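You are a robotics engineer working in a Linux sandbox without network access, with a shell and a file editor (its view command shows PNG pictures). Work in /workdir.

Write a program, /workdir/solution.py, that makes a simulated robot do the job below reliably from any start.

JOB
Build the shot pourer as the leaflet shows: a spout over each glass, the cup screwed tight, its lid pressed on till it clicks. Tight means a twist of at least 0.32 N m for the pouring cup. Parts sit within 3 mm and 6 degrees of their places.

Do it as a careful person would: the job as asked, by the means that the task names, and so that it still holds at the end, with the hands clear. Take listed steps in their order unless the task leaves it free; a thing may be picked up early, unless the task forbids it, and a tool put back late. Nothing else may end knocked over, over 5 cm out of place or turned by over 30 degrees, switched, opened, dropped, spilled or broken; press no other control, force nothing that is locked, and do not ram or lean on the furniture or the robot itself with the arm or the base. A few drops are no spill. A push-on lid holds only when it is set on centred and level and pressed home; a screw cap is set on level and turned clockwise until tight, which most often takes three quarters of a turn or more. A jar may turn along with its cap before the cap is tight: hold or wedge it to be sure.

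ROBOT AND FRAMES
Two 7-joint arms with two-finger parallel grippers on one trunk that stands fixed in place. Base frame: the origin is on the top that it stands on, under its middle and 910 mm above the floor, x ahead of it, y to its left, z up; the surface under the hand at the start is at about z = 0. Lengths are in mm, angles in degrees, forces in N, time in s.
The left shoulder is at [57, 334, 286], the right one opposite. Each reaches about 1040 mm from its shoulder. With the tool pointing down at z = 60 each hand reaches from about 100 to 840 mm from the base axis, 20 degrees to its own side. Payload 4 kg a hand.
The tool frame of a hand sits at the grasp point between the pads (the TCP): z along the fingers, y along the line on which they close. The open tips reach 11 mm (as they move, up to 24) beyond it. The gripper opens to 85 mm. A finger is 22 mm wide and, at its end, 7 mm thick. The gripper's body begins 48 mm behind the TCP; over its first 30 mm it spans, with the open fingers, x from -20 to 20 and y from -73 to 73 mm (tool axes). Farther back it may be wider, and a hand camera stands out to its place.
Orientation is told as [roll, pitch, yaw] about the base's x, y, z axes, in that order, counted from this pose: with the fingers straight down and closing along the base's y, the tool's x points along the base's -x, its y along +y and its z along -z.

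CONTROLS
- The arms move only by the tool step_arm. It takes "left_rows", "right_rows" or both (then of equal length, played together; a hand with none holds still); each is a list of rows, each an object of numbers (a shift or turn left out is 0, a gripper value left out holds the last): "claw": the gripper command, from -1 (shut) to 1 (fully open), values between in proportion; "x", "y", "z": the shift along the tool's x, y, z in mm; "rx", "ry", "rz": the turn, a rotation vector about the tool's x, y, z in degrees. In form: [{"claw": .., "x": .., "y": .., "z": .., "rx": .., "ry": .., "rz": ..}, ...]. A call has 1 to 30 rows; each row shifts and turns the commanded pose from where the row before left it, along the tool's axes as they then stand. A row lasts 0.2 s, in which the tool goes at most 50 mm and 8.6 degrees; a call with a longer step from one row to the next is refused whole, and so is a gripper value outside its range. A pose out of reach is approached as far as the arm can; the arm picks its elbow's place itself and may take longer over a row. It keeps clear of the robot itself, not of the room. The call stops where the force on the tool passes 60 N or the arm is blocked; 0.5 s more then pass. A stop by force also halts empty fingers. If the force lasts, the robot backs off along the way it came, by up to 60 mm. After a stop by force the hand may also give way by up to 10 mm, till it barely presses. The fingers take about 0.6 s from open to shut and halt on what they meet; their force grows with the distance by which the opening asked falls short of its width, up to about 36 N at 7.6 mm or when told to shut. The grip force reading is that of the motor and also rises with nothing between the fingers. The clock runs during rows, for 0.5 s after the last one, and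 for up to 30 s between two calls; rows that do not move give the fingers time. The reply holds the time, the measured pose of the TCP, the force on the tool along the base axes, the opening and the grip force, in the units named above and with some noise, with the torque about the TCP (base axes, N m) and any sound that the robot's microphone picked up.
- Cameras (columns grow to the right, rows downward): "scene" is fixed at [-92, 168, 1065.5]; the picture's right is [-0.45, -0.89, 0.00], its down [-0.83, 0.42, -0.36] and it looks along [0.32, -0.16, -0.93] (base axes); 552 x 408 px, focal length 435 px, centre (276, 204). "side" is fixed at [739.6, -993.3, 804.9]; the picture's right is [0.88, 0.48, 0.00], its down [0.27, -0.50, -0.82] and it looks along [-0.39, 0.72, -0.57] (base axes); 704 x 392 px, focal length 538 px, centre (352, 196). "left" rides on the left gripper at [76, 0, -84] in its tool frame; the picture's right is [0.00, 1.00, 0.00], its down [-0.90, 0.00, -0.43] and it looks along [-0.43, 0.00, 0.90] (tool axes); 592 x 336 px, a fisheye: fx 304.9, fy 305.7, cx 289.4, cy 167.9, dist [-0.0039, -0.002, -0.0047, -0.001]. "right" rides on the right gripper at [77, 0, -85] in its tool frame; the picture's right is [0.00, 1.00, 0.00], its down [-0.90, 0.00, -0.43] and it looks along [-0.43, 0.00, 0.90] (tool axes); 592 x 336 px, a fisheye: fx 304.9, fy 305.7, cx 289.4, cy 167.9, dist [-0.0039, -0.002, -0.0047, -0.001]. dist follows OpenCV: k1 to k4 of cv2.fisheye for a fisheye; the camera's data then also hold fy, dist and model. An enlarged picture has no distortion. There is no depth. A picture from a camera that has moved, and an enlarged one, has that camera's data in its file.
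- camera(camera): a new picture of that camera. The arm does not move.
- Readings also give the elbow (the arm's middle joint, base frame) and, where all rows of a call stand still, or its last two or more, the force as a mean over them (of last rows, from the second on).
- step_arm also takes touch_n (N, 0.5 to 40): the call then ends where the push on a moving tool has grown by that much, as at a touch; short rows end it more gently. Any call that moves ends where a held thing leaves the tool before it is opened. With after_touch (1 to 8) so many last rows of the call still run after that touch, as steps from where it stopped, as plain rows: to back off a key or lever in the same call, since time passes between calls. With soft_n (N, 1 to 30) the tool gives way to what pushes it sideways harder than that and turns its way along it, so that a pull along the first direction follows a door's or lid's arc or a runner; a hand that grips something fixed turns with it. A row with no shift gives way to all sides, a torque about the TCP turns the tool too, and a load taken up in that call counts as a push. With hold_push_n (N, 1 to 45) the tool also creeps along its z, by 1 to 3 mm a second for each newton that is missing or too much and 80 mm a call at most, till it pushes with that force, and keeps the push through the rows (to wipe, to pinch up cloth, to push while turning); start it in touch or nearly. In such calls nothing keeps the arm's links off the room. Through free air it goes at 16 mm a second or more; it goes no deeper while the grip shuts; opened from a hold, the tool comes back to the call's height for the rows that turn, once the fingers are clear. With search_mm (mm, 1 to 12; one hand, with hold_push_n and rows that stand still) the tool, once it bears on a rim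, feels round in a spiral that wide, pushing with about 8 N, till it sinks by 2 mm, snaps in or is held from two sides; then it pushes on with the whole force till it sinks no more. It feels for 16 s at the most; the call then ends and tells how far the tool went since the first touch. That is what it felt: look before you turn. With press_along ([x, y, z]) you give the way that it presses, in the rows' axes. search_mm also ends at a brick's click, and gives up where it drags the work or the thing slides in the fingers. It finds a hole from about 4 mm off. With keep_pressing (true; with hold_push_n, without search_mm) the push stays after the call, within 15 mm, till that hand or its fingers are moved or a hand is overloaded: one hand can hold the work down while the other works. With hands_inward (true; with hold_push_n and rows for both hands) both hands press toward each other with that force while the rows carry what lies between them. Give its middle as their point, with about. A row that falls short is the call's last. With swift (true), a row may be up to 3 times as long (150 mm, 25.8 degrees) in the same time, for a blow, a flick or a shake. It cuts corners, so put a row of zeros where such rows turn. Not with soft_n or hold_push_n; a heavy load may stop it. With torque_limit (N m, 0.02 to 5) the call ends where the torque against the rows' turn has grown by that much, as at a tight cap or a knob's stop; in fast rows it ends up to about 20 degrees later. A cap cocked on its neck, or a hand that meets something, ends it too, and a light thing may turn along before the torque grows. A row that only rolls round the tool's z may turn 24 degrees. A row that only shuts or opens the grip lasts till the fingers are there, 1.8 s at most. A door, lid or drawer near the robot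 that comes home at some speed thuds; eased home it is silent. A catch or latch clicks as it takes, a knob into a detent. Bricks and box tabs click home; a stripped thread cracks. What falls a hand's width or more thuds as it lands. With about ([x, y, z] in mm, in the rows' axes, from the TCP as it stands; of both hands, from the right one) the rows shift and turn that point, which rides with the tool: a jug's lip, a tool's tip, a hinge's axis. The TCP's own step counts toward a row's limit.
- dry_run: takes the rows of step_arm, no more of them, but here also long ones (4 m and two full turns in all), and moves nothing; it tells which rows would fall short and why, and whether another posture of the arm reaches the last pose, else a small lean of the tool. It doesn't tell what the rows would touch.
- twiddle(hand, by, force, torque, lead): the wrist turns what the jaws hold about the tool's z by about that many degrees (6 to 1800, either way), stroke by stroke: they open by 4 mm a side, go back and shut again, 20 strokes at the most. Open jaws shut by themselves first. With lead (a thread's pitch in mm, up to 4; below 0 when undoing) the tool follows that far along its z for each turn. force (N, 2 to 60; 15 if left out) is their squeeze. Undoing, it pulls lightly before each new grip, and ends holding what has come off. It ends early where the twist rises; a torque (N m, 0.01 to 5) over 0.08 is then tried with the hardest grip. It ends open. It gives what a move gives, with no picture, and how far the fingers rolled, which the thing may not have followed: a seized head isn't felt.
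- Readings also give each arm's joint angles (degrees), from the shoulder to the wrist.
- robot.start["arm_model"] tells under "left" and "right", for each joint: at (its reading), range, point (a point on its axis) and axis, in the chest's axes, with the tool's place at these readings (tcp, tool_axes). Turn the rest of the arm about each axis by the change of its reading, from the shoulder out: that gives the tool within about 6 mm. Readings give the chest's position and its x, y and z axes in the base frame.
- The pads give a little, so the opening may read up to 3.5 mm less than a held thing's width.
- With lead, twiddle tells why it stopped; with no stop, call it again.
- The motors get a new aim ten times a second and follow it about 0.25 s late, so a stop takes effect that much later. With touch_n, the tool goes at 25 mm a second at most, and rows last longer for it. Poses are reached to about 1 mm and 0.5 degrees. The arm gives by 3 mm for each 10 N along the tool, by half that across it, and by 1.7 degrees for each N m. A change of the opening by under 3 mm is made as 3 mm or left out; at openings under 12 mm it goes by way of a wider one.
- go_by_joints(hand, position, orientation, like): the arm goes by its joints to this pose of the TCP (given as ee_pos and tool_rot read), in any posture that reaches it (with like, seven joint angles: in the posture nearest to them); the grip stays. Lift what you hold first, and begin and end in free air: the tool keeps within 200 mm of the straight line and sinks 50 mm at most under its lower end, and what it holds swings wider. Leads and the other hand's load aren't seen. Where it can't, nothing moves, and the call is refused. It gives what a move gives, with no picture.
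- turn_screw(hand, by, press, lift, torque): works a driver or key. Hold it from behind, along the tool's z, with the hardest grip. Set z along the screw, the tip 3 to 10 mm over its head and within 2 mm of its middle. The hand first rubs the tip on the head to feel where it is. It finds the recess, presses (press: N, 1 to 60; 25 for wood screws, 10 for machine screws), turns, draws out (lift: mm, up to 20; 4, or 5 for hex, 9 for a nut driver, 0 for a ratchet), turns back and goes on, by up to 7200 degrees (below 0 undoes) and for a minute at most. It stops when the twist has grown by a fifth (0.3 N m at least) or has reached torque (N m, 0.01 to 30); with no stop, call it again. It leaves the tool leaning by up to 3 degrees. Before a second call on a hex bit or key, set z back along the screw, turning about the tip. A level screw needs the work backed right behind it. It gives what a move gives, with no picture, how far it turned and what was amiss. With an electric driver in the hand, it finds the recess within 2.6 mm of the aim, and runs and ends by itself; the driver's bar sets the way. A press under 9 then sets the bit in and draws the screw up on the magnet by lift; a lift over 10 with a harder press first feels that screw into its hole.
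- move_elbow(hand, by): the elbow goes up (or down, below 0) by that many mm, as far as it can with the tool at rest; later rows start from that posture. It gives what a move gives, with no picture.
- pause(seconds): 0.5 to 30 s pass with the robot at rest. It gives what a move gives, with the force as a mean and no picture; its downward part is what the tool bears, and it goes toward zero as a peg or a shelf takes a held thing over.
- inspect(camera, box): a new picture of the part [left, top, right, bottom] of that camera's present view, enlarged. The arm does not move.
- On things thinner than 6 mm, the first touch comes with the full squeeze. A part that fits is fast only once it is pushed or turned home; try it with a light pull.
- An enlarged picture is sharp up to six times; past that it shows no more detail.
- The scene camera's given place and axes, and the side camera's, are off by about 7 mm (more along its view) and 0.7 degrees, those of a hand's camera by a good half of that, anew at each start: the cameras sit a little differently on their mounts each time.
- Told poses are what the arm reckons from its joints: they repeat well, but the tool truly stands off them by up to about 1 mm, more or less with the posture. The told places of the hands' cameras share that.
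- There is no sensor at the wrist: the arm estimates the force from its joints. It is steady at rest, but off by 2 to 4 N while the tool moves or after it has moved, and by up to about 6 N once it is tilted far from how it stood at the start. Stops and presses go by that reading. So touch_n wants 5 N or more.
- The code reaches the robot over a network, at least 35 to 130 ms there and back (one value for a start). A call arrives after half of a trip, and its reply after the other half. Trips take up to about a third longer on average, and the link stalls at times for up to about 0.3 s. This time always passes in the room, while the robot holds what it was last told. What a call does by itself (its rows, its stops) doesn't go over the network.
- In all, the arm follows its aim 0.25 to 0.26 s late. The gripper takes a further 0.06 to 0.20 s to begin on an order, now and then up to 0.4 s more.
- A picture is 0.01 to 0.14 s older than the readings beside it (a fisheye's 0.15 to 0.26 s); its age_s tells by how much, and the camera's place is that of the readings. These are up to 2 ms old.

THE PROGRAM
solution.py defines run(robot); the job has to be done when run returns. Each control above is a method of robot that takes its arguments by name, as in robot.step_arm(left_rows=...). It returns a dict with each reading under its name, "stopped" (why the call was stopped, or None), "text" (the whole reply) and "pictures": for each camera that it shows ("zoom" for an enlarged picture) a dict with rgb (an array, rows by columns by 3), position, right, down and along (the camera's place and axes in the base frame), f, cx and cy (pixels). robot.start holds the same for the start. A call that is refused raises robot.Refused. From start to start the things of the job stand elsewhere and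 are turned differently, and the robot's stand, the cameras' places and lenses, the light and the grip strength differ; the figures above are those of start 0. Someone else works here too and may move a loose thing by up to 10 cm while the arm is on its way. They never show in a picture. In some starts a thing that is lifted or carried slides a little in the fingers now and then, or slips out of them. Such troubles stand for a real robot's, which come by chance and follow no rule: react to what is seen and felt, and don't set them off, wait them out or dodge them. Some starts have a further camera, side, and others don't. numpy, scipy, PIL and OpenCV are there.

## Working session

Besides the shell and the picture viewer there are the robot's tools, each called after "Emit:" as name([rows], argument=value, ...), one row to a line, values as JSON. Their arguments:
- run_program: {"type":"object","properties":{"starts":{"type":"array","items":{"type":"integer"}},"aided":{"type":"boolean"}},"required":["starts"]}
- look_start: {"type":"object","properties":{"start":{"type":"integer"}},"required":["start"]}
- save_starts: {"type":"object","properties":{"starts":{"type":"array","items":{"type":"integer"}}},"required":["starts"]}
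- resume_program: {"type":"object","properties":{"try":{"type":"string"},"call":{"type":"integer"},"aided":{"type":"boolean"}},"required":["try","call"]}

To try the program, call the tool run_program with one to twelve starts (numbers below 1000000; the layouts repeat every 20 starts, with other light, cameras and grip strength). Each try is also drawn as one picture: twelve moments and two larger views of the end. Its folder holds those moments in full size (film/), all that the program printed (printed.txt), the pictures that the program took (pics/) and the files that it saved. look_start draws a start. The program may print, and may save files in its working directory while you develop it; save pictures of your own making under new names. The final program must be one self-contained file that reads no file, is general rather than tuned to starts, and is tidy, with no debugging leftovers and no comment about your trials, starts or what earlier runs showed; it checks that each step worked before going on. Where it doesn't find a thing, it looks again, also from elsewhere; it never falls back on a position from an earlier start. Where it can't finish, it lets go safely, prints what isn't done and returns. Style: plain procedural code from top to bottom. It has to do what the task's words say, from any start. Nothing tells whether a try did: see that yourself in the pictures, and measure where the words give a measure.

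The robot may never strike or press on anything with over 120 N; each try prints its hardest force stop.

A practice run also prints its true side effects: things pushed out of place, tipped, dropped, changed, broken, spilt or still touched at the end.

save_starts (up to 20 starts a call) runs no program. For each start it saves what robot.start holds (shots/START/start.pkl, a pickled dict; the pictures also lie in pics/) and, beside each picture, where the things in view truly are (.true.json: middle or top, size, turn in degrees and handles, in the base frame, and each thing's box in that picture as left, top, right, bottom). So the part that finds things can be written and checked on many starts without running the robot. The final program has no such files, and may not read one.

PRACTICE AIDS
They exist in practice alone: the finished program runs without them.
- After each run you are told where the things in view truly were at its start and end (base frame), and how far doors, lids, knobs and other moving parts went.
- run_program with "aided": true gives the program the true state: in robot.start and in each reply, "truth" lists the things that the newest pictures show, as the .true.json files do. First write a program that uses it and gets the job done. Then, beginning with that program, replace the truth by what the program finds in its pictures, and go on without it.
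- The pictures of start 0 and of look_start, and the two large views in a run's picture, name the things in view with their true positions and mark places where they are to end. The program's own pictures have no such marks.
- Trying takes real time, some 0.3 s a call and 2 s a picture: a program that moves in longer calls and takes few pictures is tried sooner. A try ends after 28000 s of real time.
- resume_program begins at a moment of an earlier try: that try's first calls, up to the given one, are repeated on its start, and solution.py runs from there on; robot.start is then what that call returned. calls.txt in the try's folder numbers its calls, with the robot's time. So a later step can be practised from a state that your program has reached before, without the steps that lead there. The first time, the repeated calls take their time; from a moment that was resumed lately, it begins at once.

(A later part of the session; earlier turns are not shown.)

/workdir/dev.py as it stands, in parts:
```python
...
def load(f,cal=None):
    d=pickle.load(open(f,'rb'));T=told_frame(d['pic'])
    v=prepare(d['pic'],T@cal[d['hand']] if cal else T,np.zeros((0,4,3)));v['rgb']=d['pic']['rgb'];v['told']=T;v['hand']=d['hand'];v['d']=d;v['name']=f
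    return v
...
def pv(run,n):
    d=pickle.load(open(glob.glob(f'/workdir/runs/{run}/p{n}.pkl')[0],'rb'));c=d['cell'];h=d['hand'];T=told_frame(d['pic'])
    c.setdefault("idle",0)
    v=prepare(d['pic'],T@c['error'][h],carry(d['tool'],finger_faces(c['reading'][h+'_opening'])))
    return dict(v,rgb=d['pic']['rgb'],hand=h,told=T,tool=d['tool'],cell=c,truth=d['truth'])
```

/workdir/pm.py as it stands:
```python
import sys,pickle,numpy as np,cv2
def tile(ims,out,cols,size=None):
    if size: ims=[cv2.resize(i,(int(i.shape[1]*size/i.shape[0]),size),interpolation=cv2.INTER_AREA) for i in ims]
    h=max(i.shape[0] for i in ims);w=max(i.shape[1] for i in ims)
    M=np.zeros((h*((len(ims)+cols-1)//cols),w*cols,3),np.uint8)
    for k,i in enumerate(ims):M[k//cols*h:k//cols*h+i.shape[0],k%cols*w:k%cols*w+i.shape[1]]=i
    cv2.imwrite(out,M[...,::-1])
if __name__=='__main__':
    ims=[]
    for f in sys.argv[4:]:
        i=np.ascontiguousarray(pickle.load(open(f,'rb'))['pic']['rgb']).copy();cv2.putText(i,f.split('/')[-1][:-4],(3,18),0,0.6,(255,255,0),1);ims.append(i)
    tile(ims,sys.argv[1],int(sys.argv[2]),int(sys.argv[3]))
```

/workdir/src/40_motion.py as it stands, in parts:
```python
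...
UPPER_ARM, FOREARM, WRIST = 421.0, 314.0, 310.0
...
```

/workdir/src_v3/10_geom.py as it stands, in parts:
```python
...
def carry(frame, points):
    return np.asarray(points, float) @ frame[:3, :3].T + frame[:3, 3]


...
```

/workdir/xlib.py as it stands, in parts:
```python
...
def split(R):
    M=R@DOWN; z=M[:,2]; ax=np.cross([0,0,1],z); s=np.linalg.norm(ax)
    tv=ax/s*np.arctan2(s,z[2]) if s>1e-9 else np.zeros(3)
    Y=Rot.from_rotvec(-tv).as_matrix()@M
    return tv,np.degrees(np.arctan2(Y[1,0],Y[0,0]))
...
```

```bash
cd /workdir && cat src/60_plan.py; cat ed.py; cat sm.py; cat build.sh; ls
```

```text
# ---------------------------------------------------------------- choosing grips and places

ROUND = range(0, 360, 15)
PLAY = 6
SELF_RIGHTING = {"cup": [turn(y=20)], "lid": [turn(y=42)]}


def grips(contact, width, yaws, pitches, depths, offsets=(0,), seats=False):
    """Poses of the tool on a part: leaning by a pitch, with the fingertips so deep beyond a contact point, and so far aside."""
    return [{"frame": contact @ turn(z=yaw) @ turn(y=pitch) @ DOWN @ shift(offset, 0, depth - tip(width)), "width": width,
             "open": min(85, width + 2 * PLAY + 7 * (width > 60)), "seats": seats, "cost": 6 * (9 - depth + abs(offset))}
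            for yaw in yaws for pitch in pitches for depth in depths for offset in offsets]


def either_way(*angles):
    return [sign * angle for angle in angles for sign in (1, -1)]


SPOUT_SIDES = [shift(z=10.2) @ turn(x=angle) for angle in either_way(90)]
GRIPS = {
    "column": grips(shift(z=62), 26, range(30, 360, 60), [0], [13], seats=True)
    + grips(shift(z=62), 26, range(30, 360, 60), either_way(15, 30), [13])
    + grips(shift(z=55), 30, range(0, 360, 60), either_way(45, 60, 75, 90), [9, 4]),
    "hub": grips(shift(z=33), 26, ROUND, [0], [9], seats=True) + grips(shift(z=33), 26, ROUND, either_way(15), [7]),
    "glass": grips(shift(z=52.5), 44, ROUND, [0], [12], seats=True)
    + grips(shift(z=52.5), 44, ROUND, either_way(12, 24, 42, 56, 70, 84, 98), [10]),
    "spout": grips(shift(z=12), 18, (0, 180), [0], [7, 4, 1], seats=True)
    + grips(shift(z=12), 18, (0, 180), either_way(12, 24, 36, 48, 60, 75, 90), [5, 2, -1, -3])
    + grips(shift(z=9), 18, (0, 180), [180, *either_way(126, 138, 156)], [5, 2, -1, -3])
    + grips(shift(24.3, 0, 9), 66, (90, 270), [0, *either_way(8, 15, 30)], [6, 4, 2.5])
    + [grip for side in SPOUT_SIDES for grip in grips(side, 20, (0, 180), [0, *either_way(12, 24, 36, 48)], [5, 2, -1, -3])]
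    + [grip for side, width in zip([shift(z=11), *SPOUT_SIDES], (18, 20, 20))
       for grip in grips(side, width, (0, 180), either_way(24, 36, 48, 56), [-1, -4], either_way(6, 10))],
    "cup": grips(shift(z=84), 56, ROUND, [0], [12], seats=True) + grips(shift(z=80), 56, ROUND, either_way(20, 45, 53, 65, 85, 106), [12]),
    "lid": grips(shift(z=28), 22, ROUND, [0], [10], seats=True) + grips(shift(z=28), 22, ROUND, either_way(20, 90), [6, 3])
    + grips(shift(z=10), 58, ROUND, [180, *either_way(156, 132)], [5]),
}

# For each kind: what carries it, its seats on that, how far it slides in, and how far over its seat it may then stay.
SEATS = {
    "column": ("base", [shift(z=20.1)], 20.0, 3.0),
    "hub": ("base", [shift(z=78.6)], 15.7, 3.0),
    "glass": ("base", [ring @ shift(z=2.1) for ring in RINGS], 3.5, 1.8),
    "spout": ("hub", PEGS, 12.8, 6.0),
    "cup": ("hub", [shift(z=40.2)], 10.8, 8.0),
    "lid": ("cup", [shift(z=88.0)], 8.0, 5.5),
}


def built(cell, kind):
    return [part for part in cell["built"] if part["kind"] == kind]


def due(cell):
    """The kind whose turn it is, or None when all parts are seated."""
    return next((kind for kind, count in COUNTS.items() if len(built(cell, kind)) < count), None)


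def over_peg(seat, side, apart=0.0, dip=0.0, tilt=22.0):
    """A spout's pose with an outer corner of its hole lowest: so far off the peg's top corner, and so far under it."""
    corner = seat @ shift(4.5 + apart, side * (4.5 + apart), SEATS["spout"][2] - dip)
    dragged = turn(z=1.2 * side * min(apart, 0))  # a peg that is pushed sideways turns the hub
    return corner @ dragged @ turn(-side * tilt, tilt) @ shift(-4.86, -side * 4.86)


def effort(cell, hand, pose, grip, maps, backs=(0, 25, 50)):
    """What it costs to have the hand at a pose with this grip, and to draw it back from there."""
    cost = max(strain(cell, hand, pose), strain(cell, hand, pose @ shift(z=-backs[-1])))
    for back in backs:
        if cost < np.inf:
            cost += crowding(maps, pose @ shift(z=-back), hand_points(grip["width"], grip["open"])) / (1 + back / 25)
    return cost


def seat_options(cell, hand, kind, grip, maps):
    """The free seats for a part in this grip as (cost, pose on its carrier), the cheapest first."""
    if kind != due(cell) or not grip["seats"]:
        return []
    carrier, options = built(cell, SEATS[kind][0])[0]["pose"], []
    for seat in SEATS[kind][1]:
        if all(gap(carrier @ seat, part["pose"])[0] > 10 for part in built(cell, kind)):
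            for spin in range(0, 360, SYMMETRY[kind] or 15):
                pose = carrier @ seat @ turn(z=spin) @ grip["frame"]
                cost = effort(cell, hand, pose, grip, maps, [0])
                if kind == "glass":
                    cost += 40 * (1 - pose[:2, 0] @ unit((carrier @ seat)[:2, 3] - carrier[:2, 3]))
                if kind == "spout":
                    cost += min(strain(cell, hand, over_peg(carrier @ seat, side) @ grip["frame"]) for side in (1, -1)) / 2
                options.append((cost, seat @ turn(z=spin)))
    return sorted((option for option in options if option[0] < np.inf), key=lambda option: option[0])


def free_spots(cell, hand, maps):
    """A few points on the board with much room round them, where this hand works well."""
    bare = abs(maps[0] - cell["desk"][2, 3] - 1) < 0.5
    room = cv2.distanceTransform(bare.astype(np.uint8), cv2.DIST_L2, 5) * GRID
    merit = np.minimum(room, 100) - 0.2 * length(GROUND - (370, SIDE[hand] * 280)) - 1000 * (room < 45)
    spots = []
    while len(spots) < 3 and merit.max() > -500:
        spots.append(np.r_[GROUND[np.unravel_index(merit.argmax(), CELLS)], cell["desk"][2, 3]])
        merit[length(GROUND - spots[-1][:2]) < 50] = -1000
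    return spots


def turns_needed(kind, pose):
    """How often a part has to be turned over to stand upright. A lying spout is first stood on its back."""
    return 0 if lean(pose) < 45 else 1 + (pose[2, 0] < 0.7 if kind == "spout" else lean(pose) > 160)


def suits(rest, grip):
    """Whether a part that rests so on a bare top can be taken, or left, in this grip."""
    pose = rest @ grip["frame"]
    lowest = carry(pose, hand_points(grip["width"], grip["open"]))[:, 2].min()
    return lean(pose @ DOWN) < 65 and abs(pose[2, 1]) < 0.15 and lowest > 1


def free_rests(cell, hand, kind, maps):
    """Poses for a part on free spots of the board, as (cost, pose). If it must lie, then best where it can be turned on."""
    attitudes = [np.eye(4)] + SELF_RIGHTING.get(kind, []) + [tipped for tipped in TIPPED[kind] if lean(tipped) > 45]
    rests = [stood(kind, attitude) for attitude in attitudes]
    places = [shift(*spot) @ turn(z=yaw) for spot in free_spots(cell, hand, maps) for yaw in range(0, 360, 30)]
    options = [(0, place @ rests[0]) for place in places]
    for rest in rests[1:]:
        better = [other for other in rests if turns_needed(kind, other) < turns_needed(kind, rest)]
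        onward = [grip for grip in GRIPS[kind] if suits(rest, grip) and any(suits(other, grip) for other in better)]
        for pose in (place @ rest for place in places):
            cost = min([200] + [effort(cell, hand, pose @ grip["frame"], grip, maps) for grip in onward])
            options.append((350 * turns_needed(kind, rest) + cost, pose))
    return options


def rest_options(cell, hand, kind, grip, maps, rests, drop=0.0):
    """Those of these rests in which a part in this grip can be left, from so high, as (cost, pose), the cheapest first."""
    spins, options = [turn(z=spin) for spin in range(0, 360, SYMMETRY[kind] or 15)], []
    for cost, pose in rests:
        if lean(pose) > 1:
            pose = pose @ min(spins, key=lambda spin: pose[2] @ spin @ grip["frame"][:, 2])
        if abs(pose[2] @ grip["frame"][:, 1]) < 0.3:
            options.append((cost + effort(cell, hand, raised(pose, drop) @ grip["frame"], grip, maps), pose))
    return sorted((option for option in options if option[0] < np.inf), key=lambda option: option[0])


def pick_options(cell, hand, part, maps):
    """The grips in which a hand can take a part as (cost, grip), the cheapest first.

    What has failed costs more. The longer nothing gets seated, the more the choice is varied."""
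    options, chance = [], np.random.default_rng(cell["idle"])
    for grip in GRIPS[part["kind"]]:
        bonus = chance.uniform(0, 20 * max(0, cell["idle"] - 5))
        pose = part["pose"] @ grip["frame"]
        if pose[2, 2] < -0.4 and abs(pose[2, 1]) < 0.45:
            distance, angle = gap(cell["aim"][hand], pose)
            cost = effort(cell, hand, pose, grip, maps) + grip["cost"] + 0.03 * distance + 0.08 * angle - bonus
            for distance, angle in (gap(pose, tried) for other, tried in cell["failed"] if other == hand):
                cost += 60 * (distance < 30) + 120 * (distance < 15 and angle < 20)
            options.append((cost, grip))
    return sorted((option for option in options if option[0] < np.inf), key=lambda option: option[0])


def plans_for(cell, part, aside):
    """Ways to take a part as (cost, part, hand, grip): so as to seat it at once or, if asked for, to set it aside."""
    kind, maps, plans = part["kind"], height_maps(cell, without=part), []
    for hand in SIDE:
        picks = pick_options(cell, hand, part, maps)
        for cost, grip in [pick for pick in picks if pick[1]["seats"]][:6]:
            plans += [(cost + more, part, hand, grip) for more, _ in seat_options(cell, hand, kind, grip, maps)[:1]]
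        rests = free_rests(cell, hand, kind, maps) if aside and picks else []
        for cost, grip in picks:
            cheaper = min((plan[0] for plan in plans), default=np.inf) - 300 - cost
            options = rest_options(cell, hand, kind, grip, maps, [rest for rest in rests if rest[0] < cheaper])
            plans += [(300 + cost + more, part, hand, grip) for more, _ in options[:1]]
    return plans


def best_plan(cell, parts):
    """The cheapest plan for one of these parts, as (part, hand, grip), or None."""
    for part in parts:
        part["pose"] = raised(part["pose"], np.clip(-height_over_floor(cell, part), 0, 3))
    for aside in (False, True):
        plans = [plan for part in parts for plan in plans_for(cell, part, aside)]
        if plans:
            cost, part, hand, grip = min(plans, key=lambda plan: plan[0] - 50 * plan[1]["score"])
            if aside or cost < 300:
                pose = part["pose"] @ grip["frame"]
                trace('plan',part['kind'],hand,int(cost),'seat' if grip['seats'] and cost<300 else 'aside',pose[:3,3].round(),'lean',int(lean(pose@DOWN)),'w',grip['width'])
                return part, hand, grip
    return None


def hemmed_in(cell, part):
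    """Whether a part lies so near the base that no hand could grip it once the hub, glasses and spouts stand."""
    base = cell["built"][0]
    way = (middle(part) - base["pose"][:3, 3]) * (1, 1, 0)
    if length(way) > 250 or part["kind"] not in ("spout", "cup", "lid"):
        return False
    nearer = shift(*5 * unit(way)) @ base["pose"]
    seats = [("glass", seat) for seat in SEATS["glass"][1]] + [("hub", seat) for seat in SEATS["hub"][1]]
    seats += [("spout", seats[-1][1] @ peg) for peg in PEGS]
    maps = height_maps(dict(cell, loose=[], built=[base] + [{"kind": kind, "pose": nearer @ seat} for kind, seat in seats]))
    return not any(pick_options(cell, hand, part, maps) for hand in SIDE)


def next_plan(cell):
    """A plan for a part that is about to be hemmed in, else for one whose turn it is, else for one in its way."""
    early = [part for part in cell["loose"] if not built(cell, "hub") and hemmed_in(cell, part)]
    wanted = [part for part in cell["loose"] if part["kind"] == due(cell)]
    in_the_way = [other for other in cell["loose"] if other["kind"] != due(cell)
                  and any(length((middle(other) - middle(part))[:2]) < 125 for part in wanted)]
    plan = best_plan(cell, early) or best_plan(cell, wanted) or best_plan(cell, in_the_way)
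    if plan is None:
        raise RuntimeError("no hand can get hold of it" if wanted else "none is to be seen")
    return plan


def sub(f,a,b,n=1):
    f='/workdir/src/'+f;s=open(f).read();assert s.count(a)==n,(f,a,s.count(a));open(f,'w').write(s.replace(a,b))
import sys,glob,re,itertools
for d in sorted(glob.glob(f'runs/{sys.argv[1]}_start*'),key=lambda d:int(d.split('start')[1])):
    L=open(d+'/trace.txt').read().split('\n');out=[]
    for l in L:
        w=l.split()
        if len(w)<3:continue
        if w[2]=='MISHAP':
            m=' '.join(w[3:]);m='slip' if 'left the tool' in m else m.replace('hand did not get where it was sent','stop').replace('; the commanded pose is now the measured one','')[:110]
            out.append((f"![{m}]",w[1]))
        elif w[2]=='in' and w[4]!='0':out.append((f"{w[3][:2]}#",w[1]))
        elif w[2]=='SEATED':
            v=[float(x) for x in re.findall(r'-?[\d.]+',l.split('[')[1].split(']')[0])]
            bad=float(w[4])<0.55 or v[0]>2 or abs(v[1])>2.6 or v[2]>(6.5 if w[3]=='spout' else 3)
            out.append((w[3][:2].upper()+(f"({w[1]} {w[4]} {v})" if bad else ''),''))
        elif w[2]=='aside':out.append(('aside',w[1]))
        elif w[2] in('STRUCK','touch'):out.append((w[2],w[1]))
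        elif w[2]=='centre' and abs(float(w[3]))>=1.5:out.append(('centre'+w[3],''))
        elif w[2]=='HEARD':out.append(('<'+' '.join(w[3:])[:20]+'>',''))
    o=[]
    for k,g in itertools.groupby(out,key=lambda x:x[0]):
        g=list(g);o.append(k+g[0][1]+(f"x{len(g)}" if len(g)>1 else ''))
    print(d[5:],L[-2].split()[0]+'s',' '.join(o)[:900])
cat src/[0-9]*.py > solution.py; python -m py_compile solution.py
__pycache__
build.sh
c1.py
c2.py
c3.py
c4.py
c5.py
c6.py
c7.py
c8.py
c9.py
cal0.pkl
cal_s.pkl
callno.sh
dev.py
e1.py
ed.py
f1.py
f2.py
f3.py
f4.py
f5.py
f6.py
f7.py
f8.py
g1.py
g2.py
g3.py
g4.py
g5.py
g6.py
g7.py
mont.py
old_mesh.py
pics
pm.py
r9.sh
runs
shots
sm.py
solution.py
src
src_v1
src_v2
src_v3
start0
sv.py
t1.py
t2.py
t3.py
t4.py
t5.py
t6.py
t7.py
t8.py
t9.py
v
x1.py
x2.py
x3.py
x4.py
x5.py
x6.py
xhead.py
xlib.py
```

```bash
cd /workdir && cp -r src src_v4; grep -n "blocked (" -B12 -A6 runs/023_start87/trace.txt | cut -c1-260 | head -60
```

```text
277-932 p156   lower6 [-0.6 -0.5 -1.4] [-0.6, 1.7, 1.9] [-0.31, -0.13, -0.1] 18.0  
278-932 p157  held 0.73 [ 0.3  0.  -0.4] [ 0.1  0.5 -0. ] e[-0.1 -1.1 -1.2] t1/1
279-932 p157  in spout 0 [ 0.5 -1.   0.4] left
280-935 p158  carrier 0.67 [-0.   0.2 -0.1] [ 0.1 -0.2  1.9] 0.4
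281-935 p159  SEATED spout 0.82 [0.6 0.2 1.3] e[ 0.1 -0.5 -0.6] t1/3
282-935 p159 plan spout left 1380 aside [ 148. -289.   35.] lean 55 w 20
283-942 p160  high (0.62, 0.92) e[ 0.4 -0.8 -0.1] t89/90
284-942 p160 plan spout left 1375 aside [ 147. -288.   34.] lean 55 w 20
285-946 p161  close (0.69, 0.94) (0.57, 0.92) e[-0.2 -0.1 -0. ] t89/90 e[ 0.2 -0.1  0.2] t89/90
286-946 p161 plan spout left 1319 aside [ 147. -292.   38.] lean 44 w 20
287-955 p161  grip 20.2 [0.5 0.2]
288-957 p162  held 0.73 [ 0.2 -0.1  0.6] [ 0.3 -3.1 -0.2] e[ 0.2 -0.2  1.2] t89/90
289:965 p162 MISHAP spout the left hand did not get where it was sent (stopped in row 23 (left hand): the arm was blocked (upper arm on something outside); the commanded pose is now the measured one) 
290-968 p163  held 0.88 [-3.8  0.2  7.7] [ 0.1 -7.3 -0.1] e[-0.7  0.2 -3.7] t91/91
291-975 p163   elbow left [-100.6, 13.0, -88.2, 87.4, 13.2, 92.0, 102.8] [ 0.3 -0.4  0.6]
292-980 p163   untwist left [-59.6, 1.0, -32.8, 89.2, 0.4, 90.0, 105.0]
293-984 p164  held 0.87 [ 0.4 -0.1  0.4] [-0.1 -1.5 -0.3] e[-1.8 -3.2 -0.3] t90/90
294-988 p164  aside [365. 289.  18.] 90 tool 42 1.8 True
295-997 p164   elbow left [-7.2, 12.3, -40.4, 88.0, -0.6, 77.3, 58.1] [ 0.2 -0.3 -0.4]
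```

```bash
cd /workdir && python sm.py 023; ls runs/023_start87 | head -20; cat dev.py
```

```text
023_start80 989s co#p27 CO HU GLx5 ![glass none is to be seen]p77 GL SPx4 asidep129 SP ![slip]p139 SP CU <snap> LI
023_start81 1057s CO asidep32 HU GLx6 SPx4 asidep124 SP asidep136x3 sp#p153 SP CU <snap> LI
023_start82 964s CO HU GLx6 SPx5 asidep128 SP CU <snap> LI
023_start83 1174s CO HU GLx3 gl#p69 GLx2 ![glass the left hand has no way to its work]p79 ![glass it looks different each time]p94 asidep106 GL SPx4 asidep150 SP asidep163x2 SP CU <snap> LI
023_start85 936s CO HU GLx6 ![slip]p84 SPx4 asidep128 SP asidep140 SP CU <snap> LI
023_start86 1016s CO asidep30 HU GLx6 SPx2 asidep106 SP asidep118 SP asidep130 SP asidep142 SP CU(p167 0.49 [0.2, -0.2, 0.3]) <snap> LI
023_start87 1394s CO HU GLx5 asidep78 GL SPx2 asidep106 SP <thud> ![slip]p118 asidep131 SP asidep143x3 SP ![spout the left stop (stopped in row 23 (left hand): the arm was blocked (upper arm on something outside))]p162 asidep164x2 <thud> ![slip]p179 SP CU <snap> LI
023_start89 879s CO HU GLx5 asidep80 GL sp#p97 SPx6 CU <snap> LI
023_start91 1336s CO HU GLx3 gl#p67 GLx2 ![glass the left hand has no way to its work]p77 ![glass the right hand has no way to its work]p85 ![glass the left hand has no way to its work]p93 asidep105 GL SPx3 asidep142 SP asidep154 SP asidep166 SP cu#p191x2 CU li#p206 <snap> LI
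023_start93 1065s CO asidep30 HU GLx5 asidep82 GL SPx4 asidep127 SP asidep139 SP cu#p164 CU <snap> LI
023_start98 1140s CO asidep32 hu#p41 HU GLx5 gl#p92x3 GL sp#p109 SPx4 asidep139 SPx2 cu#p172x2 CU li#p187 <snap> LI
023_start99 809s CO HU touchp36 ![glass the fingers met something on their way]p36 GLx6 SP SP(p108 0.83 [0.8, 3.5, 8.5]) SP sp#p125 SP ![spout the hub isn't where it was]p132 ![slip]p133 ![spout the hub isn't where it was]p141x9
calls.txt
film
film.png
p1.pkl
p10.pkl
p100.pkl
p101.pkl
p102.pkl
p103.pkl
p104.pkl
p105.pkl
p106.pkl
p107.pkl
p108.pkl
p109.pkl
p11.pkl
p110.pkl
p111.pkl
p112.pkl
p113.pkl
import pickle,glob,sys,json,time
for f in sorted(glob.glob('/workdir/src/[0-9]*.py')): exec(compile(open(f).read(),f,'exec'))
from pm import tile
np.set_printoptions(precision=2,suppress=True,linewidth=160)
def load(f,cal=None):
    d=pickle.load(open(f,'rb'));T=told_frame(d['pic'])
    v=prepare(d['pic'],T@cal[d['hand']] if cal else T,np.zeros((0,4,3)));v['rgb']=d['pic']['rgb'];v['told']=T;v['hand']=d['hand'];v['d']=d;v['name']=f
    return v
def draw(v,items,up=1,col=(0,255,255)):
    im=cv2.resize(np.ascontiguousarray(v['rgb']),None,fx=up,fy=up,interpolation=cv2.INTER_CUBIC)
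    for sh,T in items:
        e=visible_edges(v,sh,T)
        for p in project(v,carry(T,e[:,:3])):
            cv2.circle(im,tuple(np.round(((p+.5)*up-.5)*16).astype(int)),14,col,-1,cv2.LINE_AA,4)
    return im
def geofit(build,g,views,posef,q,camf=None,reach=(3,2,1.5,1,.7,.5,.5,.4,.4,.4),prior=30):
    """fit dims g (dict) and extra params q; build(g)->shape; posef(q,i)->pose; camf(q,i)->frame"""
    names=list(g);x=np.array([g[n] for n in names]+list(q),float);k=len(names);x0=x.copy()
    for w in reach:
        mk=lambda x:build(dict(zip(names,x[:k])))
        sh=mk(x);from scipy.spatial import cKDTree;tree=cKDTree(sh['edges'][:,:6])
        shs=[mk(x+0.001*np.eye(len(x))[j]) if j<k else sh for j in range(len(x))]
        J=[];O=[];W=[]
        for i,v in enumerate(views):
            if camf:v['frame']=camf(x[k:],i)
            T=posef(x[k:],i);e=visible_edges(v,sh,T);idx=tree.query(e[:,:6])[1]
            sc=v['f']/length(T[:3,3]-v['frame'][:3,3])
            px,n,o,s=find_edges(v,e,T,max(1.2,w*sc));Jv=[]
            for j in range(len(x)):
                xx=x+0.001*np.eye(len(x))[j];vv=dict(v)
                if camf:vv['frame']=camf(xx[k:],i)
                E=shs[j]['edges'] if len(shs[j]['edges'])==len(sh['edges']) else sh['edges']
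                Jv.append(np.sum((project(vv,carry(posef(xx[k:],i),E[idx,:3]))-px)*n,1)/0.001/sc)
            J.append(np.array(Jv).T);O.append(o/sc);W.append(s)
        J=np.vstack(J);O=np.concatenate(O);W=np.concatenate(W);st=np.zeros(len(x))
        for it in range(4):
            ww=W/(1+((O-J@st)/(0.7*w))**2)**2
            pr=np.r_[np.full(k,5.),np.broadcast_to(prior,len(x)-k)];A=J.T*ww@J+np.diag(1/pr**2)
            st=np.linalg.solve(A,J.T@(ww*O)-(x-np.r_[x0[:k],np.where(pr[k:]<1,0,x0[k:])])/pr**2)
        x+=st
    print({n:round(a,2) for n,a in zip(names,x.tolist())},x[k:k+15] if names else '','rms',np.sqrt(np.sum(ww*(O-J@st)**2)/ww.sum()).round(3))
    if camf:
        for i,v in enumerate(views):v['frame']=camf(x[k:],i)
    return dict(zip(names,x[:k])),x[k:]

def multi(build,g,V,T0,free=(30,30,30,.001,.001,30),reach=(3,2,1.5,1.5,1,1,.7,.5,.5,.4,.4),pre=True):
    n=len(V)
    posef=lambda q,i:shift(*q[6+3*i:9+3*i])@T0@nudge(q[:6])
    pr=np.r_[free,np.full(3*n,.6)]
    q=np.zeros(6+3*n)
    if pre:_,q=geofit(lambda _:build(g),{},V,posef,q,reach=(4,3,3,2,2),prior=pr)
    g,q=geofit(build,g,V,posef,q,reach=reach,prior=pr)
    print('pose',(T0@nudge(q[:6]))[:3,3],turn_of(T0@nudge(q[:6])))
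    return g,[draw(v,[(build(g),posef(q,i))]) for i,v in enumerate(V)]

KIND={'marble base':'base','walnut column':'column','brass hub':'hub','shot glass':'glass','copper spout':'spout','pouring cup':'cup'}
def survey_views(s,run='007'):
    d=pickle.load(open(f'/workdir/runs/{run}_start{s}/survey.pkl','rb'));V=[]
    for w in d['views']:
        v=prepare(w['pic'],told_frame(w['pic']),carry(w['tool'],finger_faces(85)));v['rgb']=w['pic']['rgb'];v['hand']=w['hand'];v['told']=v['frame'];V.append(v)
    return V,d['truth']
def mid(kind,T):
    p=SHAPES[kind]['skin'][:,:3];return carry(T,(p.min(0)+p.max(0))/2)

def pv(run,n):
    d=pickle.load(open(glob.glob(f'/workdir/runs/{run}/p{n}.pkl')[0],'rb'));c=d['cell'];h=d['hand'];T=told_frame(d['pic'])
    c.setdefault("idle",0)
    v=prepare(d['pic'],T@c['error'][h],carry(d['tool'],finger_faces(c['reading'][h+'_opening'])))
    return dict(v,rgb=d['pic']['rgb'],hand=h,told=T,tool=d['tool'],cell=c,truth=d['truth'])
```

```bash
cd /workdir && grep -n "" runs/023_start87/calls.txt | awk -F: '$1>0' | grep -n "9[56][0-9]\." | cut -c1-250 | head -20; python - <<'E'
from dev import *
for n in (161,162,163):
    v=pv('023_start87',n);r=v['cell']['reading']
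    print(n,r['left_joint angles'],r['left_elbow'],r['left_ee_pos'],r['left_tool_rot'],r['left_contact_force'], v['cell']['shoulder'])
    print(carry(v['tool'],(0,0,-WRIST)))
E
sed -n 1,40p runs/023_start87/printed.txt
```

```text
558:558:558 950.7 s step_arm
559:559:559 953.6 s step_arm
560:560:560 954.8 s step_arm
561:561:561 956.6 s step_arm
562:562:562 956.8 s inspect
563:563:563 958.6 s dry_run
564:564:564 964.6 s step_arm
565:565:565 966.2 s pause
566:566:566 968.1 s step_arm
567:567:567 968.2 s inspect
568:568:568 969.7 s dry_run
161 [79.7, 50.9, -2.7, 128.9, -0.8, -55.3, 1.0] [123.1, 10.0, 552.0] [140.8, -246.6, 62.7] [2.2, 55.5, 100.6] [2.5, 2.1, -1.2] {'left': array([ 61.9, 335. , 285.8]), 'right': array([  58.2, -335.1,  285.8])}
[104.61   6.08 238.62]
162 [80.7, 42.7, -1.8, 113.7, -3.0, -21.1, 2.3] [112.1, 49.9, 594.9] [148.0, -292.5, 87.4] [1.1, 44.7, 99.9] [3.0, 1.8, -2.9] {'left': array([ 61.9, 335. , 285.8]), 'right': array([  58.2, -335.1,  285.8])}
[115.21 -77.48 308.25]
163 [-70.8, 61.3, -90.8, 125.5, 27.4, 43.1, 59.2] [168.8, 680.0, 493.1] [361.6, 222.6, 193.8] [-1.0, 44.5, 90.0] [0.6, 1.0, -0.9] {'left': array([ 61.9, 335. , 285.8]), 'right': array([  58.2, -335.1,  285.8])}
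[355.1  439.4  415.35]
Trouble with the spout: the left hand did not get where it was sent (stopped in row 7 (left hand): the held thing left the tool; the commanded pose is now the measured one)
Trouble with the spout: the left hand did not get where it was sent (stopped in row 23 (left hand): the arm was blocked (upper arm on something outside); the commanded pose is now the measured one)
Trouble with the spout: the left hand did not get where it was sent (stopped in row 8 (left hand): the held thing left the tool; the commanded pose is now the measured one)
The shot pourer is built.
```

View /workdir/start0/pics/000_side.png

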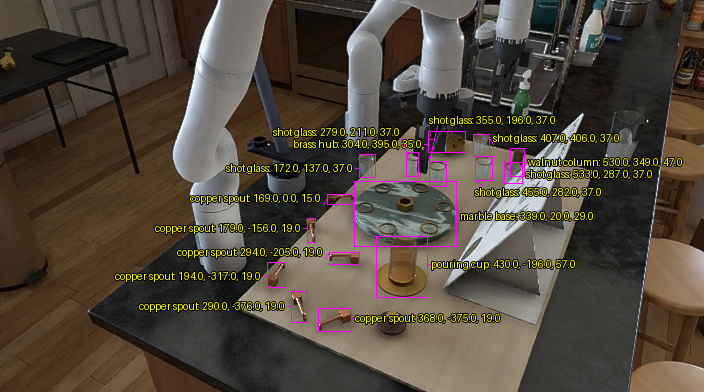

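View /workdir/runs/023_start87/film.png

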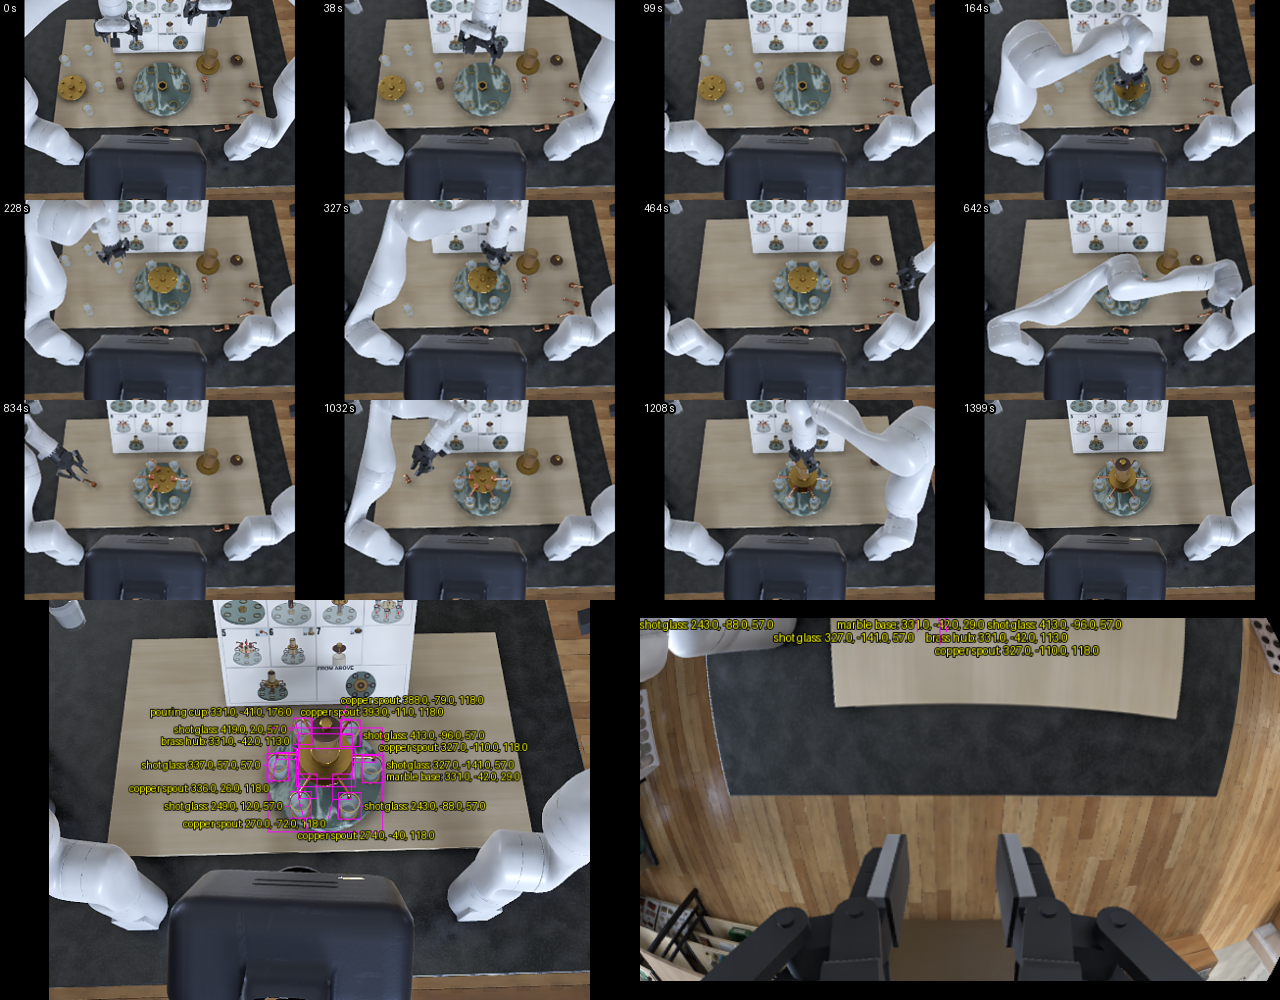

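```bash
cd /workdir && python - <<'E'
import pickle,glob,numpy as np
rows=[]
for d in sorted(glob.glob('runs/02[123]_start*')):
    fs=sorted(glob.glob(d+'/p*.pkl'),key=lambda f:int(f.split('/p')[-1][:-4]))
    best={}
    for f in fs:
        c=pickle.load(open(f,'rb'))['cell'];r=c['reading']
        for h,s in(('left',1),('right',-1)):
            e=r[h+'_elbow'];j=r[h+'_joint angles']
            if s*e[1]>best.get(h,(0,))[0]:best[h]=(s*e[1],e[0],e[2],j[2],j[5],f.split('/')[-1])
    print(d[5:],best,c['desk'][:2,3].round())
E
```

```text
Traceback (most recent call last):
  File "<stdin>", line 11, in <module>
NameError: name 'c' is not defined
```

```bash
cd /workdir && python - <<'E'
import pickle,glob,numpy as np
rows=[]
for d in sorted(glob.glob('runs/02[23]_start*')):
    fs=sorted(glob.glob(d+'/p*.pkl'),key=lambda f:int(f.split('/p')[-1][:-4]))
    if not fs: continue
    best={}
    for f in fs:
        c=pickle.load(open(f,'rb'))['cell'];r=c['reading']
        for h,s in(('left',1),('right',-1)):
            e=r[h+'_elbow'];j=r[h+'_joint angles']
            if s*e[1]>best.get(h,(0,))[0]:best[h]=(s*e[1],e[0],e[2],j[2],j[5],f.split('/')[-1])
    print(d[5:],best,c['desk'][:2,3].round())
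E
grep -c "" /dev/null; grep -l "was blocked" runs/*/printed.txt; grep -h "was blocked" runs/*/printed.txt | cut -c1-200; ls start0/pics; df -h /workdir | tail -1
```

```text
022_start41 {'left': (358.2, 32.1, 705.1, 19.0, 54.7, 'p51.pkl'), 'right': (343.8, 33.9, 706.2, -5.3, 84.4, 'p11.pkl')} [443.  67.]
022_start44 {'left': (632.9, 234.9, 519.9, -28.9, 50.3, 'p141.pkl'), 'right': (397.0, 3.0, 697.1, 12.8, 77.3, 'p80.pkl')} [442.  69.]
022_start63 {'left': (358.9, 160.9, 692.9, -10.5, 27.4, 'p29.pkl'), 'right': (538.2, 297.9, 564.0, -32.3, 60.7, 'p227.pkl')} [442. -30.]
022_start67 {'left': (417.9, 284.0, 631.1, -32.3, 69.1, 'p51.pkl'), 'right': (473.0, 157.8, 669.8, -2.7, 40.9, 'p118.pkl')} [441. -28.]
022_start70 {'left': (392.0, 196.1, 679.0, -5.2, 39.3, 'p32.pkl'), 'right': (475.9, 259.9, 626.0, 10.6, 50.2, 'p170.pkl')} [442. -81.]
022_start74 {'left': (369.1, -16.0, 698.1, -4.8, 77.6, 'p142.pkl'), 'right': (670.8, 197.0, 491.0, -25.3, 45.8, 'p78.pkl')} [443. -79.]
022_start75 {'left': (405.0, -4.8, 694.9, 15.6, 78.3, 'p103.pkl'), 'right': (558.1, 326.1, 519.9, -22.9, 56.4, 'p172.pkl')} [443. -31.]
022_start77 {'left': (389.0, 226.9, 668.0, 13.5, 37.2, 'p32.pkl'), 'right': (395.8, 186.9, 681.0, 0.2, 22.8, 'p105.pkl')} [444.  20.]
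023_start80 {'left': (406.0, 181.1, 682.0, -13.2, 59.2, 'p54.pkl'), 'right': (373.3, -27.1, 695.0, 0.2, 78.9, 'p78.pkl')} [442.  20.]
023_start81 {'left': (532.0, 347.0, 517.9, -8.4, 92.4, 'p137.pkl'), 'right': (351.9, -22.0, 697.9, -13.5, 78.7, 'p160.pkl')} [441.  69.]
023_start82 {'left': (403.9, 213.0, 670.9, -19.6, 61.4, 'p59.pkl'), 'right': (396.1, -12.1, 695.0, 11.6, 78.6, 'p137.pkl')} [444.  20.]
023_start83 {'left': (377.0, -20.9, 696.0, 2.0, 79.1, 'p80.pkl'), 'right': (573.0, 310.1, 521.1, -6.8, -60.4, 'p167.pkl')} [444. -32.]
023_start85 {'left': (384.0, 210.9, 675.0, 12.6, 62.5, 'p19.pkl'), 'right': (374.0, -21.8, 696.0, 1.2, 79.2, 'p85.pkl')} [443.  21.]
023_start86 {'left': (433.9, 199.1, 669.1, -19.4, 62.2, 'p63.pkl'), 'right': (376.1, 15.9, 702.0, 35.4, 46.7, 'p119.pkl')} [440.  21.]
023_start87 {'left': (680.0, 168.8, 493.1, -90.8, 43.1, 'p163.pkl'), 'right': (544.0, 184.9, 626.0, -29.2, 44.2, 'p78.pkl')} [442. -30.]
023_start89 {'left': (412.1, -26.9, 689.1, 20.3, 80.6, 'p140.pkl'), 'right': (337.1, 59.2, 707.0, -12.1, 90.5, 'p1.pkl')} [441.  69.]
023_start91 {'left': (395.1, 182.0, 683.2, -13.0, 58.6, 'p59.pkl'), 'right': (549.9, 271.0, 576.1, -18.7, 46.9, 'p105.pkl')} [443. -30.]
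023_start93 {'left': (395.1, 244.0, 659.0, 23.0, 38.6, 'p28.pkl'), 'right': (358.0, 288.2, 637.8, 7.7, 39.9, 'p92.pkl')} [441.  69.]
023_start98 {'left': (414.0, 166.1, 683.9, -14.8, 30.6, 'p28.pkl'), 'right': (403.9, 213.0, 671.1, -28.9, 54.0, 'p112.pkl')} [444.  70.]
023_start99 {'left': (386.2, 200.2, 679.2, 18.5, 33.9, 'p29.pkl'), 'right': (455.0, 202.0, 661.1, -29.8, 25.7, 'p110.pkl')} [442.  68.]
0
runs/023_start87/printed.txt
Trouble with the spout: the left hand did not get where it was sent (stopped in row 23 (left hand): the arm was blocked (upper arm on something outside); the commanded pose is now the measured one)
000_left.json
000_left.png
000_right.json
000_right.png
000_scene.json
000_scene.png
000_side.json
000_side.png
/dev/vda        252G   18G   64G  22% /
```

```bash
cd /workdir && cat xhead.py callno.sh; cat x6.py | head -40; sed -n 555,570p runs/023_start87/calls.txt; grep -n "p1[01][0-9] " runs/023_start99/trace.txt | sed -n 20,50p | cut -c1-200;  grep -n "p1[23][0-9] " runs/023_start99/trace.txt | cut -c1-200 | tail -32
```

```text
def resume(robot,run,n):
    cell=pickle.load(open(f'/workdir/runs/{run}/p{n}.pkl','rb'))['cell']
    cell['robot']=robot
    if 'clock' in robot.start and 'left_ee_pos' in robot.start:cell['reading']=robot.start
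    if 'lens' not in cell:
        import json
        cell['lens']={h:dict(json.load(open(f'/workdir/runs/{run}/pics/000_{h}.json')),rows=336) for h in SIDE}
    DBG['cell']=cell
    return cell
def truths(cell,hand,names=('pouring cup','brass hub','marble base','walnut column')):
    r=cell['robot'].camera(camera='scene')
    trace('   T',[(t['name'][-3:],t['centre'],t.get('turn'),t.get('tilt'),t['size'][2]) for t in r.get('truth',[]) if t['name'] in names])
# usage: callno.sh run picture-number
grep inspect runs/$1/calls.txt | sed -n "$2p"
def run(robot):
    cell=new_cell(robot);DBG['cell']=cell
    def show(n,h):
        r=cell['reading'];print(n,h,round(r['clock'],1),r[h+'_joint angles'],r[h+'_ee_pos'],r[h+'_tool_rot'],r[h+'_elbow'],r.get('stopped'))
    for h in SIDE:
        show('start',h)
        note(cell,robot.move_elbow(hand=h,by=300));show('up',h);print(cell['reading']['text'][:200])
        follow(cell,h,[cell['aim'][h]],rest=1);show('still',h)
        park(cell,h);show('park',h)
        r=cell['reading']
        b=heading(tool(cell,h)[:3,3]-cell['shoulder'][h])
        try:
            note(cell,robot.go_by_joints(hand=h,position=r[h+'_ee_pos'],orientation=r[h+'_tool_rot'],like=[-SIDE[h]*b,5,0,90,0,85,100]));show('joints',h);print(cell['reading']['text'][:200])
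        except robot.Refused as e:print(e)
        follow(cell,h,[cell['aim'][h]],rest=1);show('still',h)
        move_to(cell,h,hand_at((340,-SIDE[h]*60,200),SIDE[h]*70));show('work',h)
        note(cell,robot.move_elbow(hand=h,by=300));show('up',h)
        follow(cell,h,[cell['aim'][h]],rest=1);show('still',h)
        move_to(cell,h,hand_at((250,SIDE[h]*300,120),SIDE[h]*170));show('work',h)
        note(cell,robot.move_elbow(hand=h,by=300));show('up',h)
        park(cell,h);show('park',h)
555 946.3 s step_arm
556 946.4 s inspect
557 949.9 s dry_run
558 950.7 s step_arm
559 953.6 s step_arm
560 954.8 s step_arm
561 956.6 s step_arm
562 956.8 s inspect
563 958.6 s dry_run
564 964.6 s step_arm
565 966.2 s pause
566 968.1 s step_arm
567 968.2 s inspect
568 969.7 s dry_run
569 972.8 s step_arm
570 974.8 s move_elbow
175:536 p108   elbow right [-50.9, 15.4, -36.7, 121.0, -2.7, 45.4, 91.5] [-0.1  0.5  0.2]
176:536 p109  high (0.62, 0.97) e[ 0.1 -0.2  0.3] t11/11
177:536 p109 plan spout right 131 seat [ 386. -357.   39.] lean 10 w 18
178:539 p110  close (0.91, 0.99) (0.72, 0.99) e[ 0.6 -0.1  0.2] t10/11 e[ 0.5 -0.2 -0. ] t10/11
179:539 p110 plan spout right 128 seat [ 386. -356.   39.] lean 9 w 18
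180:546 p110  grip 18.0 [0.6 0.1]
181:547 p111  held 0.86 [-0.5 -0.1  0. ] [0.1 0.2 0.4] e[0.5 0.4 0.4] t10/11
182:552 p112  held 0.88 [ 0.1 -0.  -0.2] [ 0.1  0.1 -0. ] e[ 1.8  0.2 -0. ] t1/1
183:552 p113  carrier 0.69 [ 0.5 -0.  -0.8] [-0.  -0.1 -0. ] 0.8
184:559 p113   hook 1 3.2 2 [1.1, -1.2, 0.9]
185:560 p113   lower6 [-1.2  0.1  0.1] [-1.1, -1.9, 3.5] [0.26, 0.21, 0.07] 18.0  
186:560 p114  held 0.73 [0.3 0.3 0.2] [-0.3  2.   0.3] e[ 1.6 -0.3  0.2] t2/3
187:560 p114  in spout 0 [ 0.3 -0.1  2. ] right
188:563 p115  carrier 0.45 [-1.3 -1.5  0.3] [ 0.6 -0.2  0.4] 1.2
189:563 p116  SEATED spout 0.81 [ 1.1 -0.6  4.9] e[ 1.1 -0.9 -0.7] t6/8
190:563 p116 plan spout left 156 seat [161. -68.  38.] lean 10 w 18
191:576 p117  high (0.6, 0.95) e[-1.5  0.2  0.7] t10/19
192:576 p117 plan spout left 138 seat [159. -67.  38.] lean 10 w 18
193:579 p118  close (0.81, 0.94) (0.62, 0.95) e[-0.1 -0.5 -0.3] t19/19 e[-0.4 -0.3 -0.1] t15/19
194:579 p118 plan spout left 162 seat [158. -66.  37.] lean 15 w 18
195:586 p118  grip 18.0 [0.8 0.3]
196:588 p119  held 0.9 [ 0.5 -0.2 -1.2] [-0.3 -0.8  0.1] e[ 0.5 -0.8 -0.7] t15/14
197:598 p119   elbow left [51.6, 17.8, 16.3, 113.9, -4.8, 50.6, -123.8] [0.6 0.5 0.1]
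198:598 p120  held 0.88 [0. 0. 0.] [-0.2  0.4  0. ] e[ 0.4  0.3 -0.5] t1/3
199:598 p121  carrier 0.5 [-0.2 -1.3  0.1] [ 0.2 -0.  -1.1] 1.4
200:604 p121   hook -1 3.2 2 [-0.3, 1.4, 2.4]
201:605 p121   lower6 [ 0.  -0.7 10. ] [0.3, 1.1, 2.6] [-0.17, 0.11, -0.16] 18.0 TOUCH 
202:605 p122  held 0.81 [-0.1 -0.1  0.3] [-0.1  0.5  0.2] e[ 0.8 -0.7 -0.2] t2/2
203:605 p122  in spout 0 [0.5 9.7 0.6] left
204:608 p123  held 0.89 [-0.   0.2 -0.1] [ 0.1  0.2 -0.2] e[ 0.9 -0.   0.6] t2/3
205:608 p124  carrier 0.61 [ 0.   0.2 -0.2] [ 0.3 -0.3 -0.3] 1.6
206:614 p124   again [ 1.1 -1.8  0.8]
207:618 p124   hook 1 2.6 2 [-0.2, 0.1, -0.1]
208:619 p124   lower6 [ 1.4 -0.   1.8] [-0.5, 0.8, 3.4] [0.02, -0.29, -0.1] 18.0 TOUCH 
209:619 p125  held 0.85 [-0.1 -0.1  0.3] [-0.   0.1  0.1] e[ 0.1 -0.6  0.1] t3/3
210:619 p125  in spout 1 [0.9 1.5 1.4] left
211:622 p126  carrier 0.68 [-0.   2.6  0.1] [-1.  -0.  -1.7] 0.6
212:622 p127  SEATED spout 0.86 [ 0.3 -0.1  1. ] e[ 0.8 -0.3  0.6] t1/3
213:622 p127 plan spout left 197 seat [383.  45. 139.] lean 9 w 18
214:630 p127   elbow left [22.0, 21.4, -28.5, 87.3, 7.5, 83.0, -21.6] [-0.3 -0.5 -0.6]
215:630 p128  high (0.72, 0.97) e[-0.4 -1.   0.7] t8/4
216:630 p128 plan spout left 194 seat [379.  44. 139.] lean 7 w 18
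217:634 p129  close (0.81, 0.97) (0.74, 0.97) e[-0.2 -0.9  1.2] t0/4 e[-0.5 -0.6 -1.1] t6/4
218:634 p129 plan spout left 197 seat [379.  45. 140.] lean 5 w 18
219:640 p129  grip 18.0 [0.9 0.1]
220:642 p130  held 0.76 [-1.5  0.2 -0.5] [ 0.3  3.1 -0.1] e[ 0.1 -0.8  0.9] t3/4
221:646 p131  held 0.81 [-1.7 -0.2  2.4] [0.2 1.2 0.3] e[-0.7 -1.7 -1.3] t2/2
222:646 p132  carrier 0.09 [-0.1  0.3 -0. ] [ 0.  -0.   0.4] 0.7
223:646 p132 MISHAP spout the hub isn't where it was 
224:650 p133  held 0.76 [ 0.2  0.  -0.4] [ 0.2 -3.   0.1] e[-1.1 -1.9 -2. ] t2/2
225:653 p133 MISHAP spout the left hand did not get where it was sent (stopped in row 6 (left hand): the held thing left the tool; the commanded pose is now the measured one) 
```

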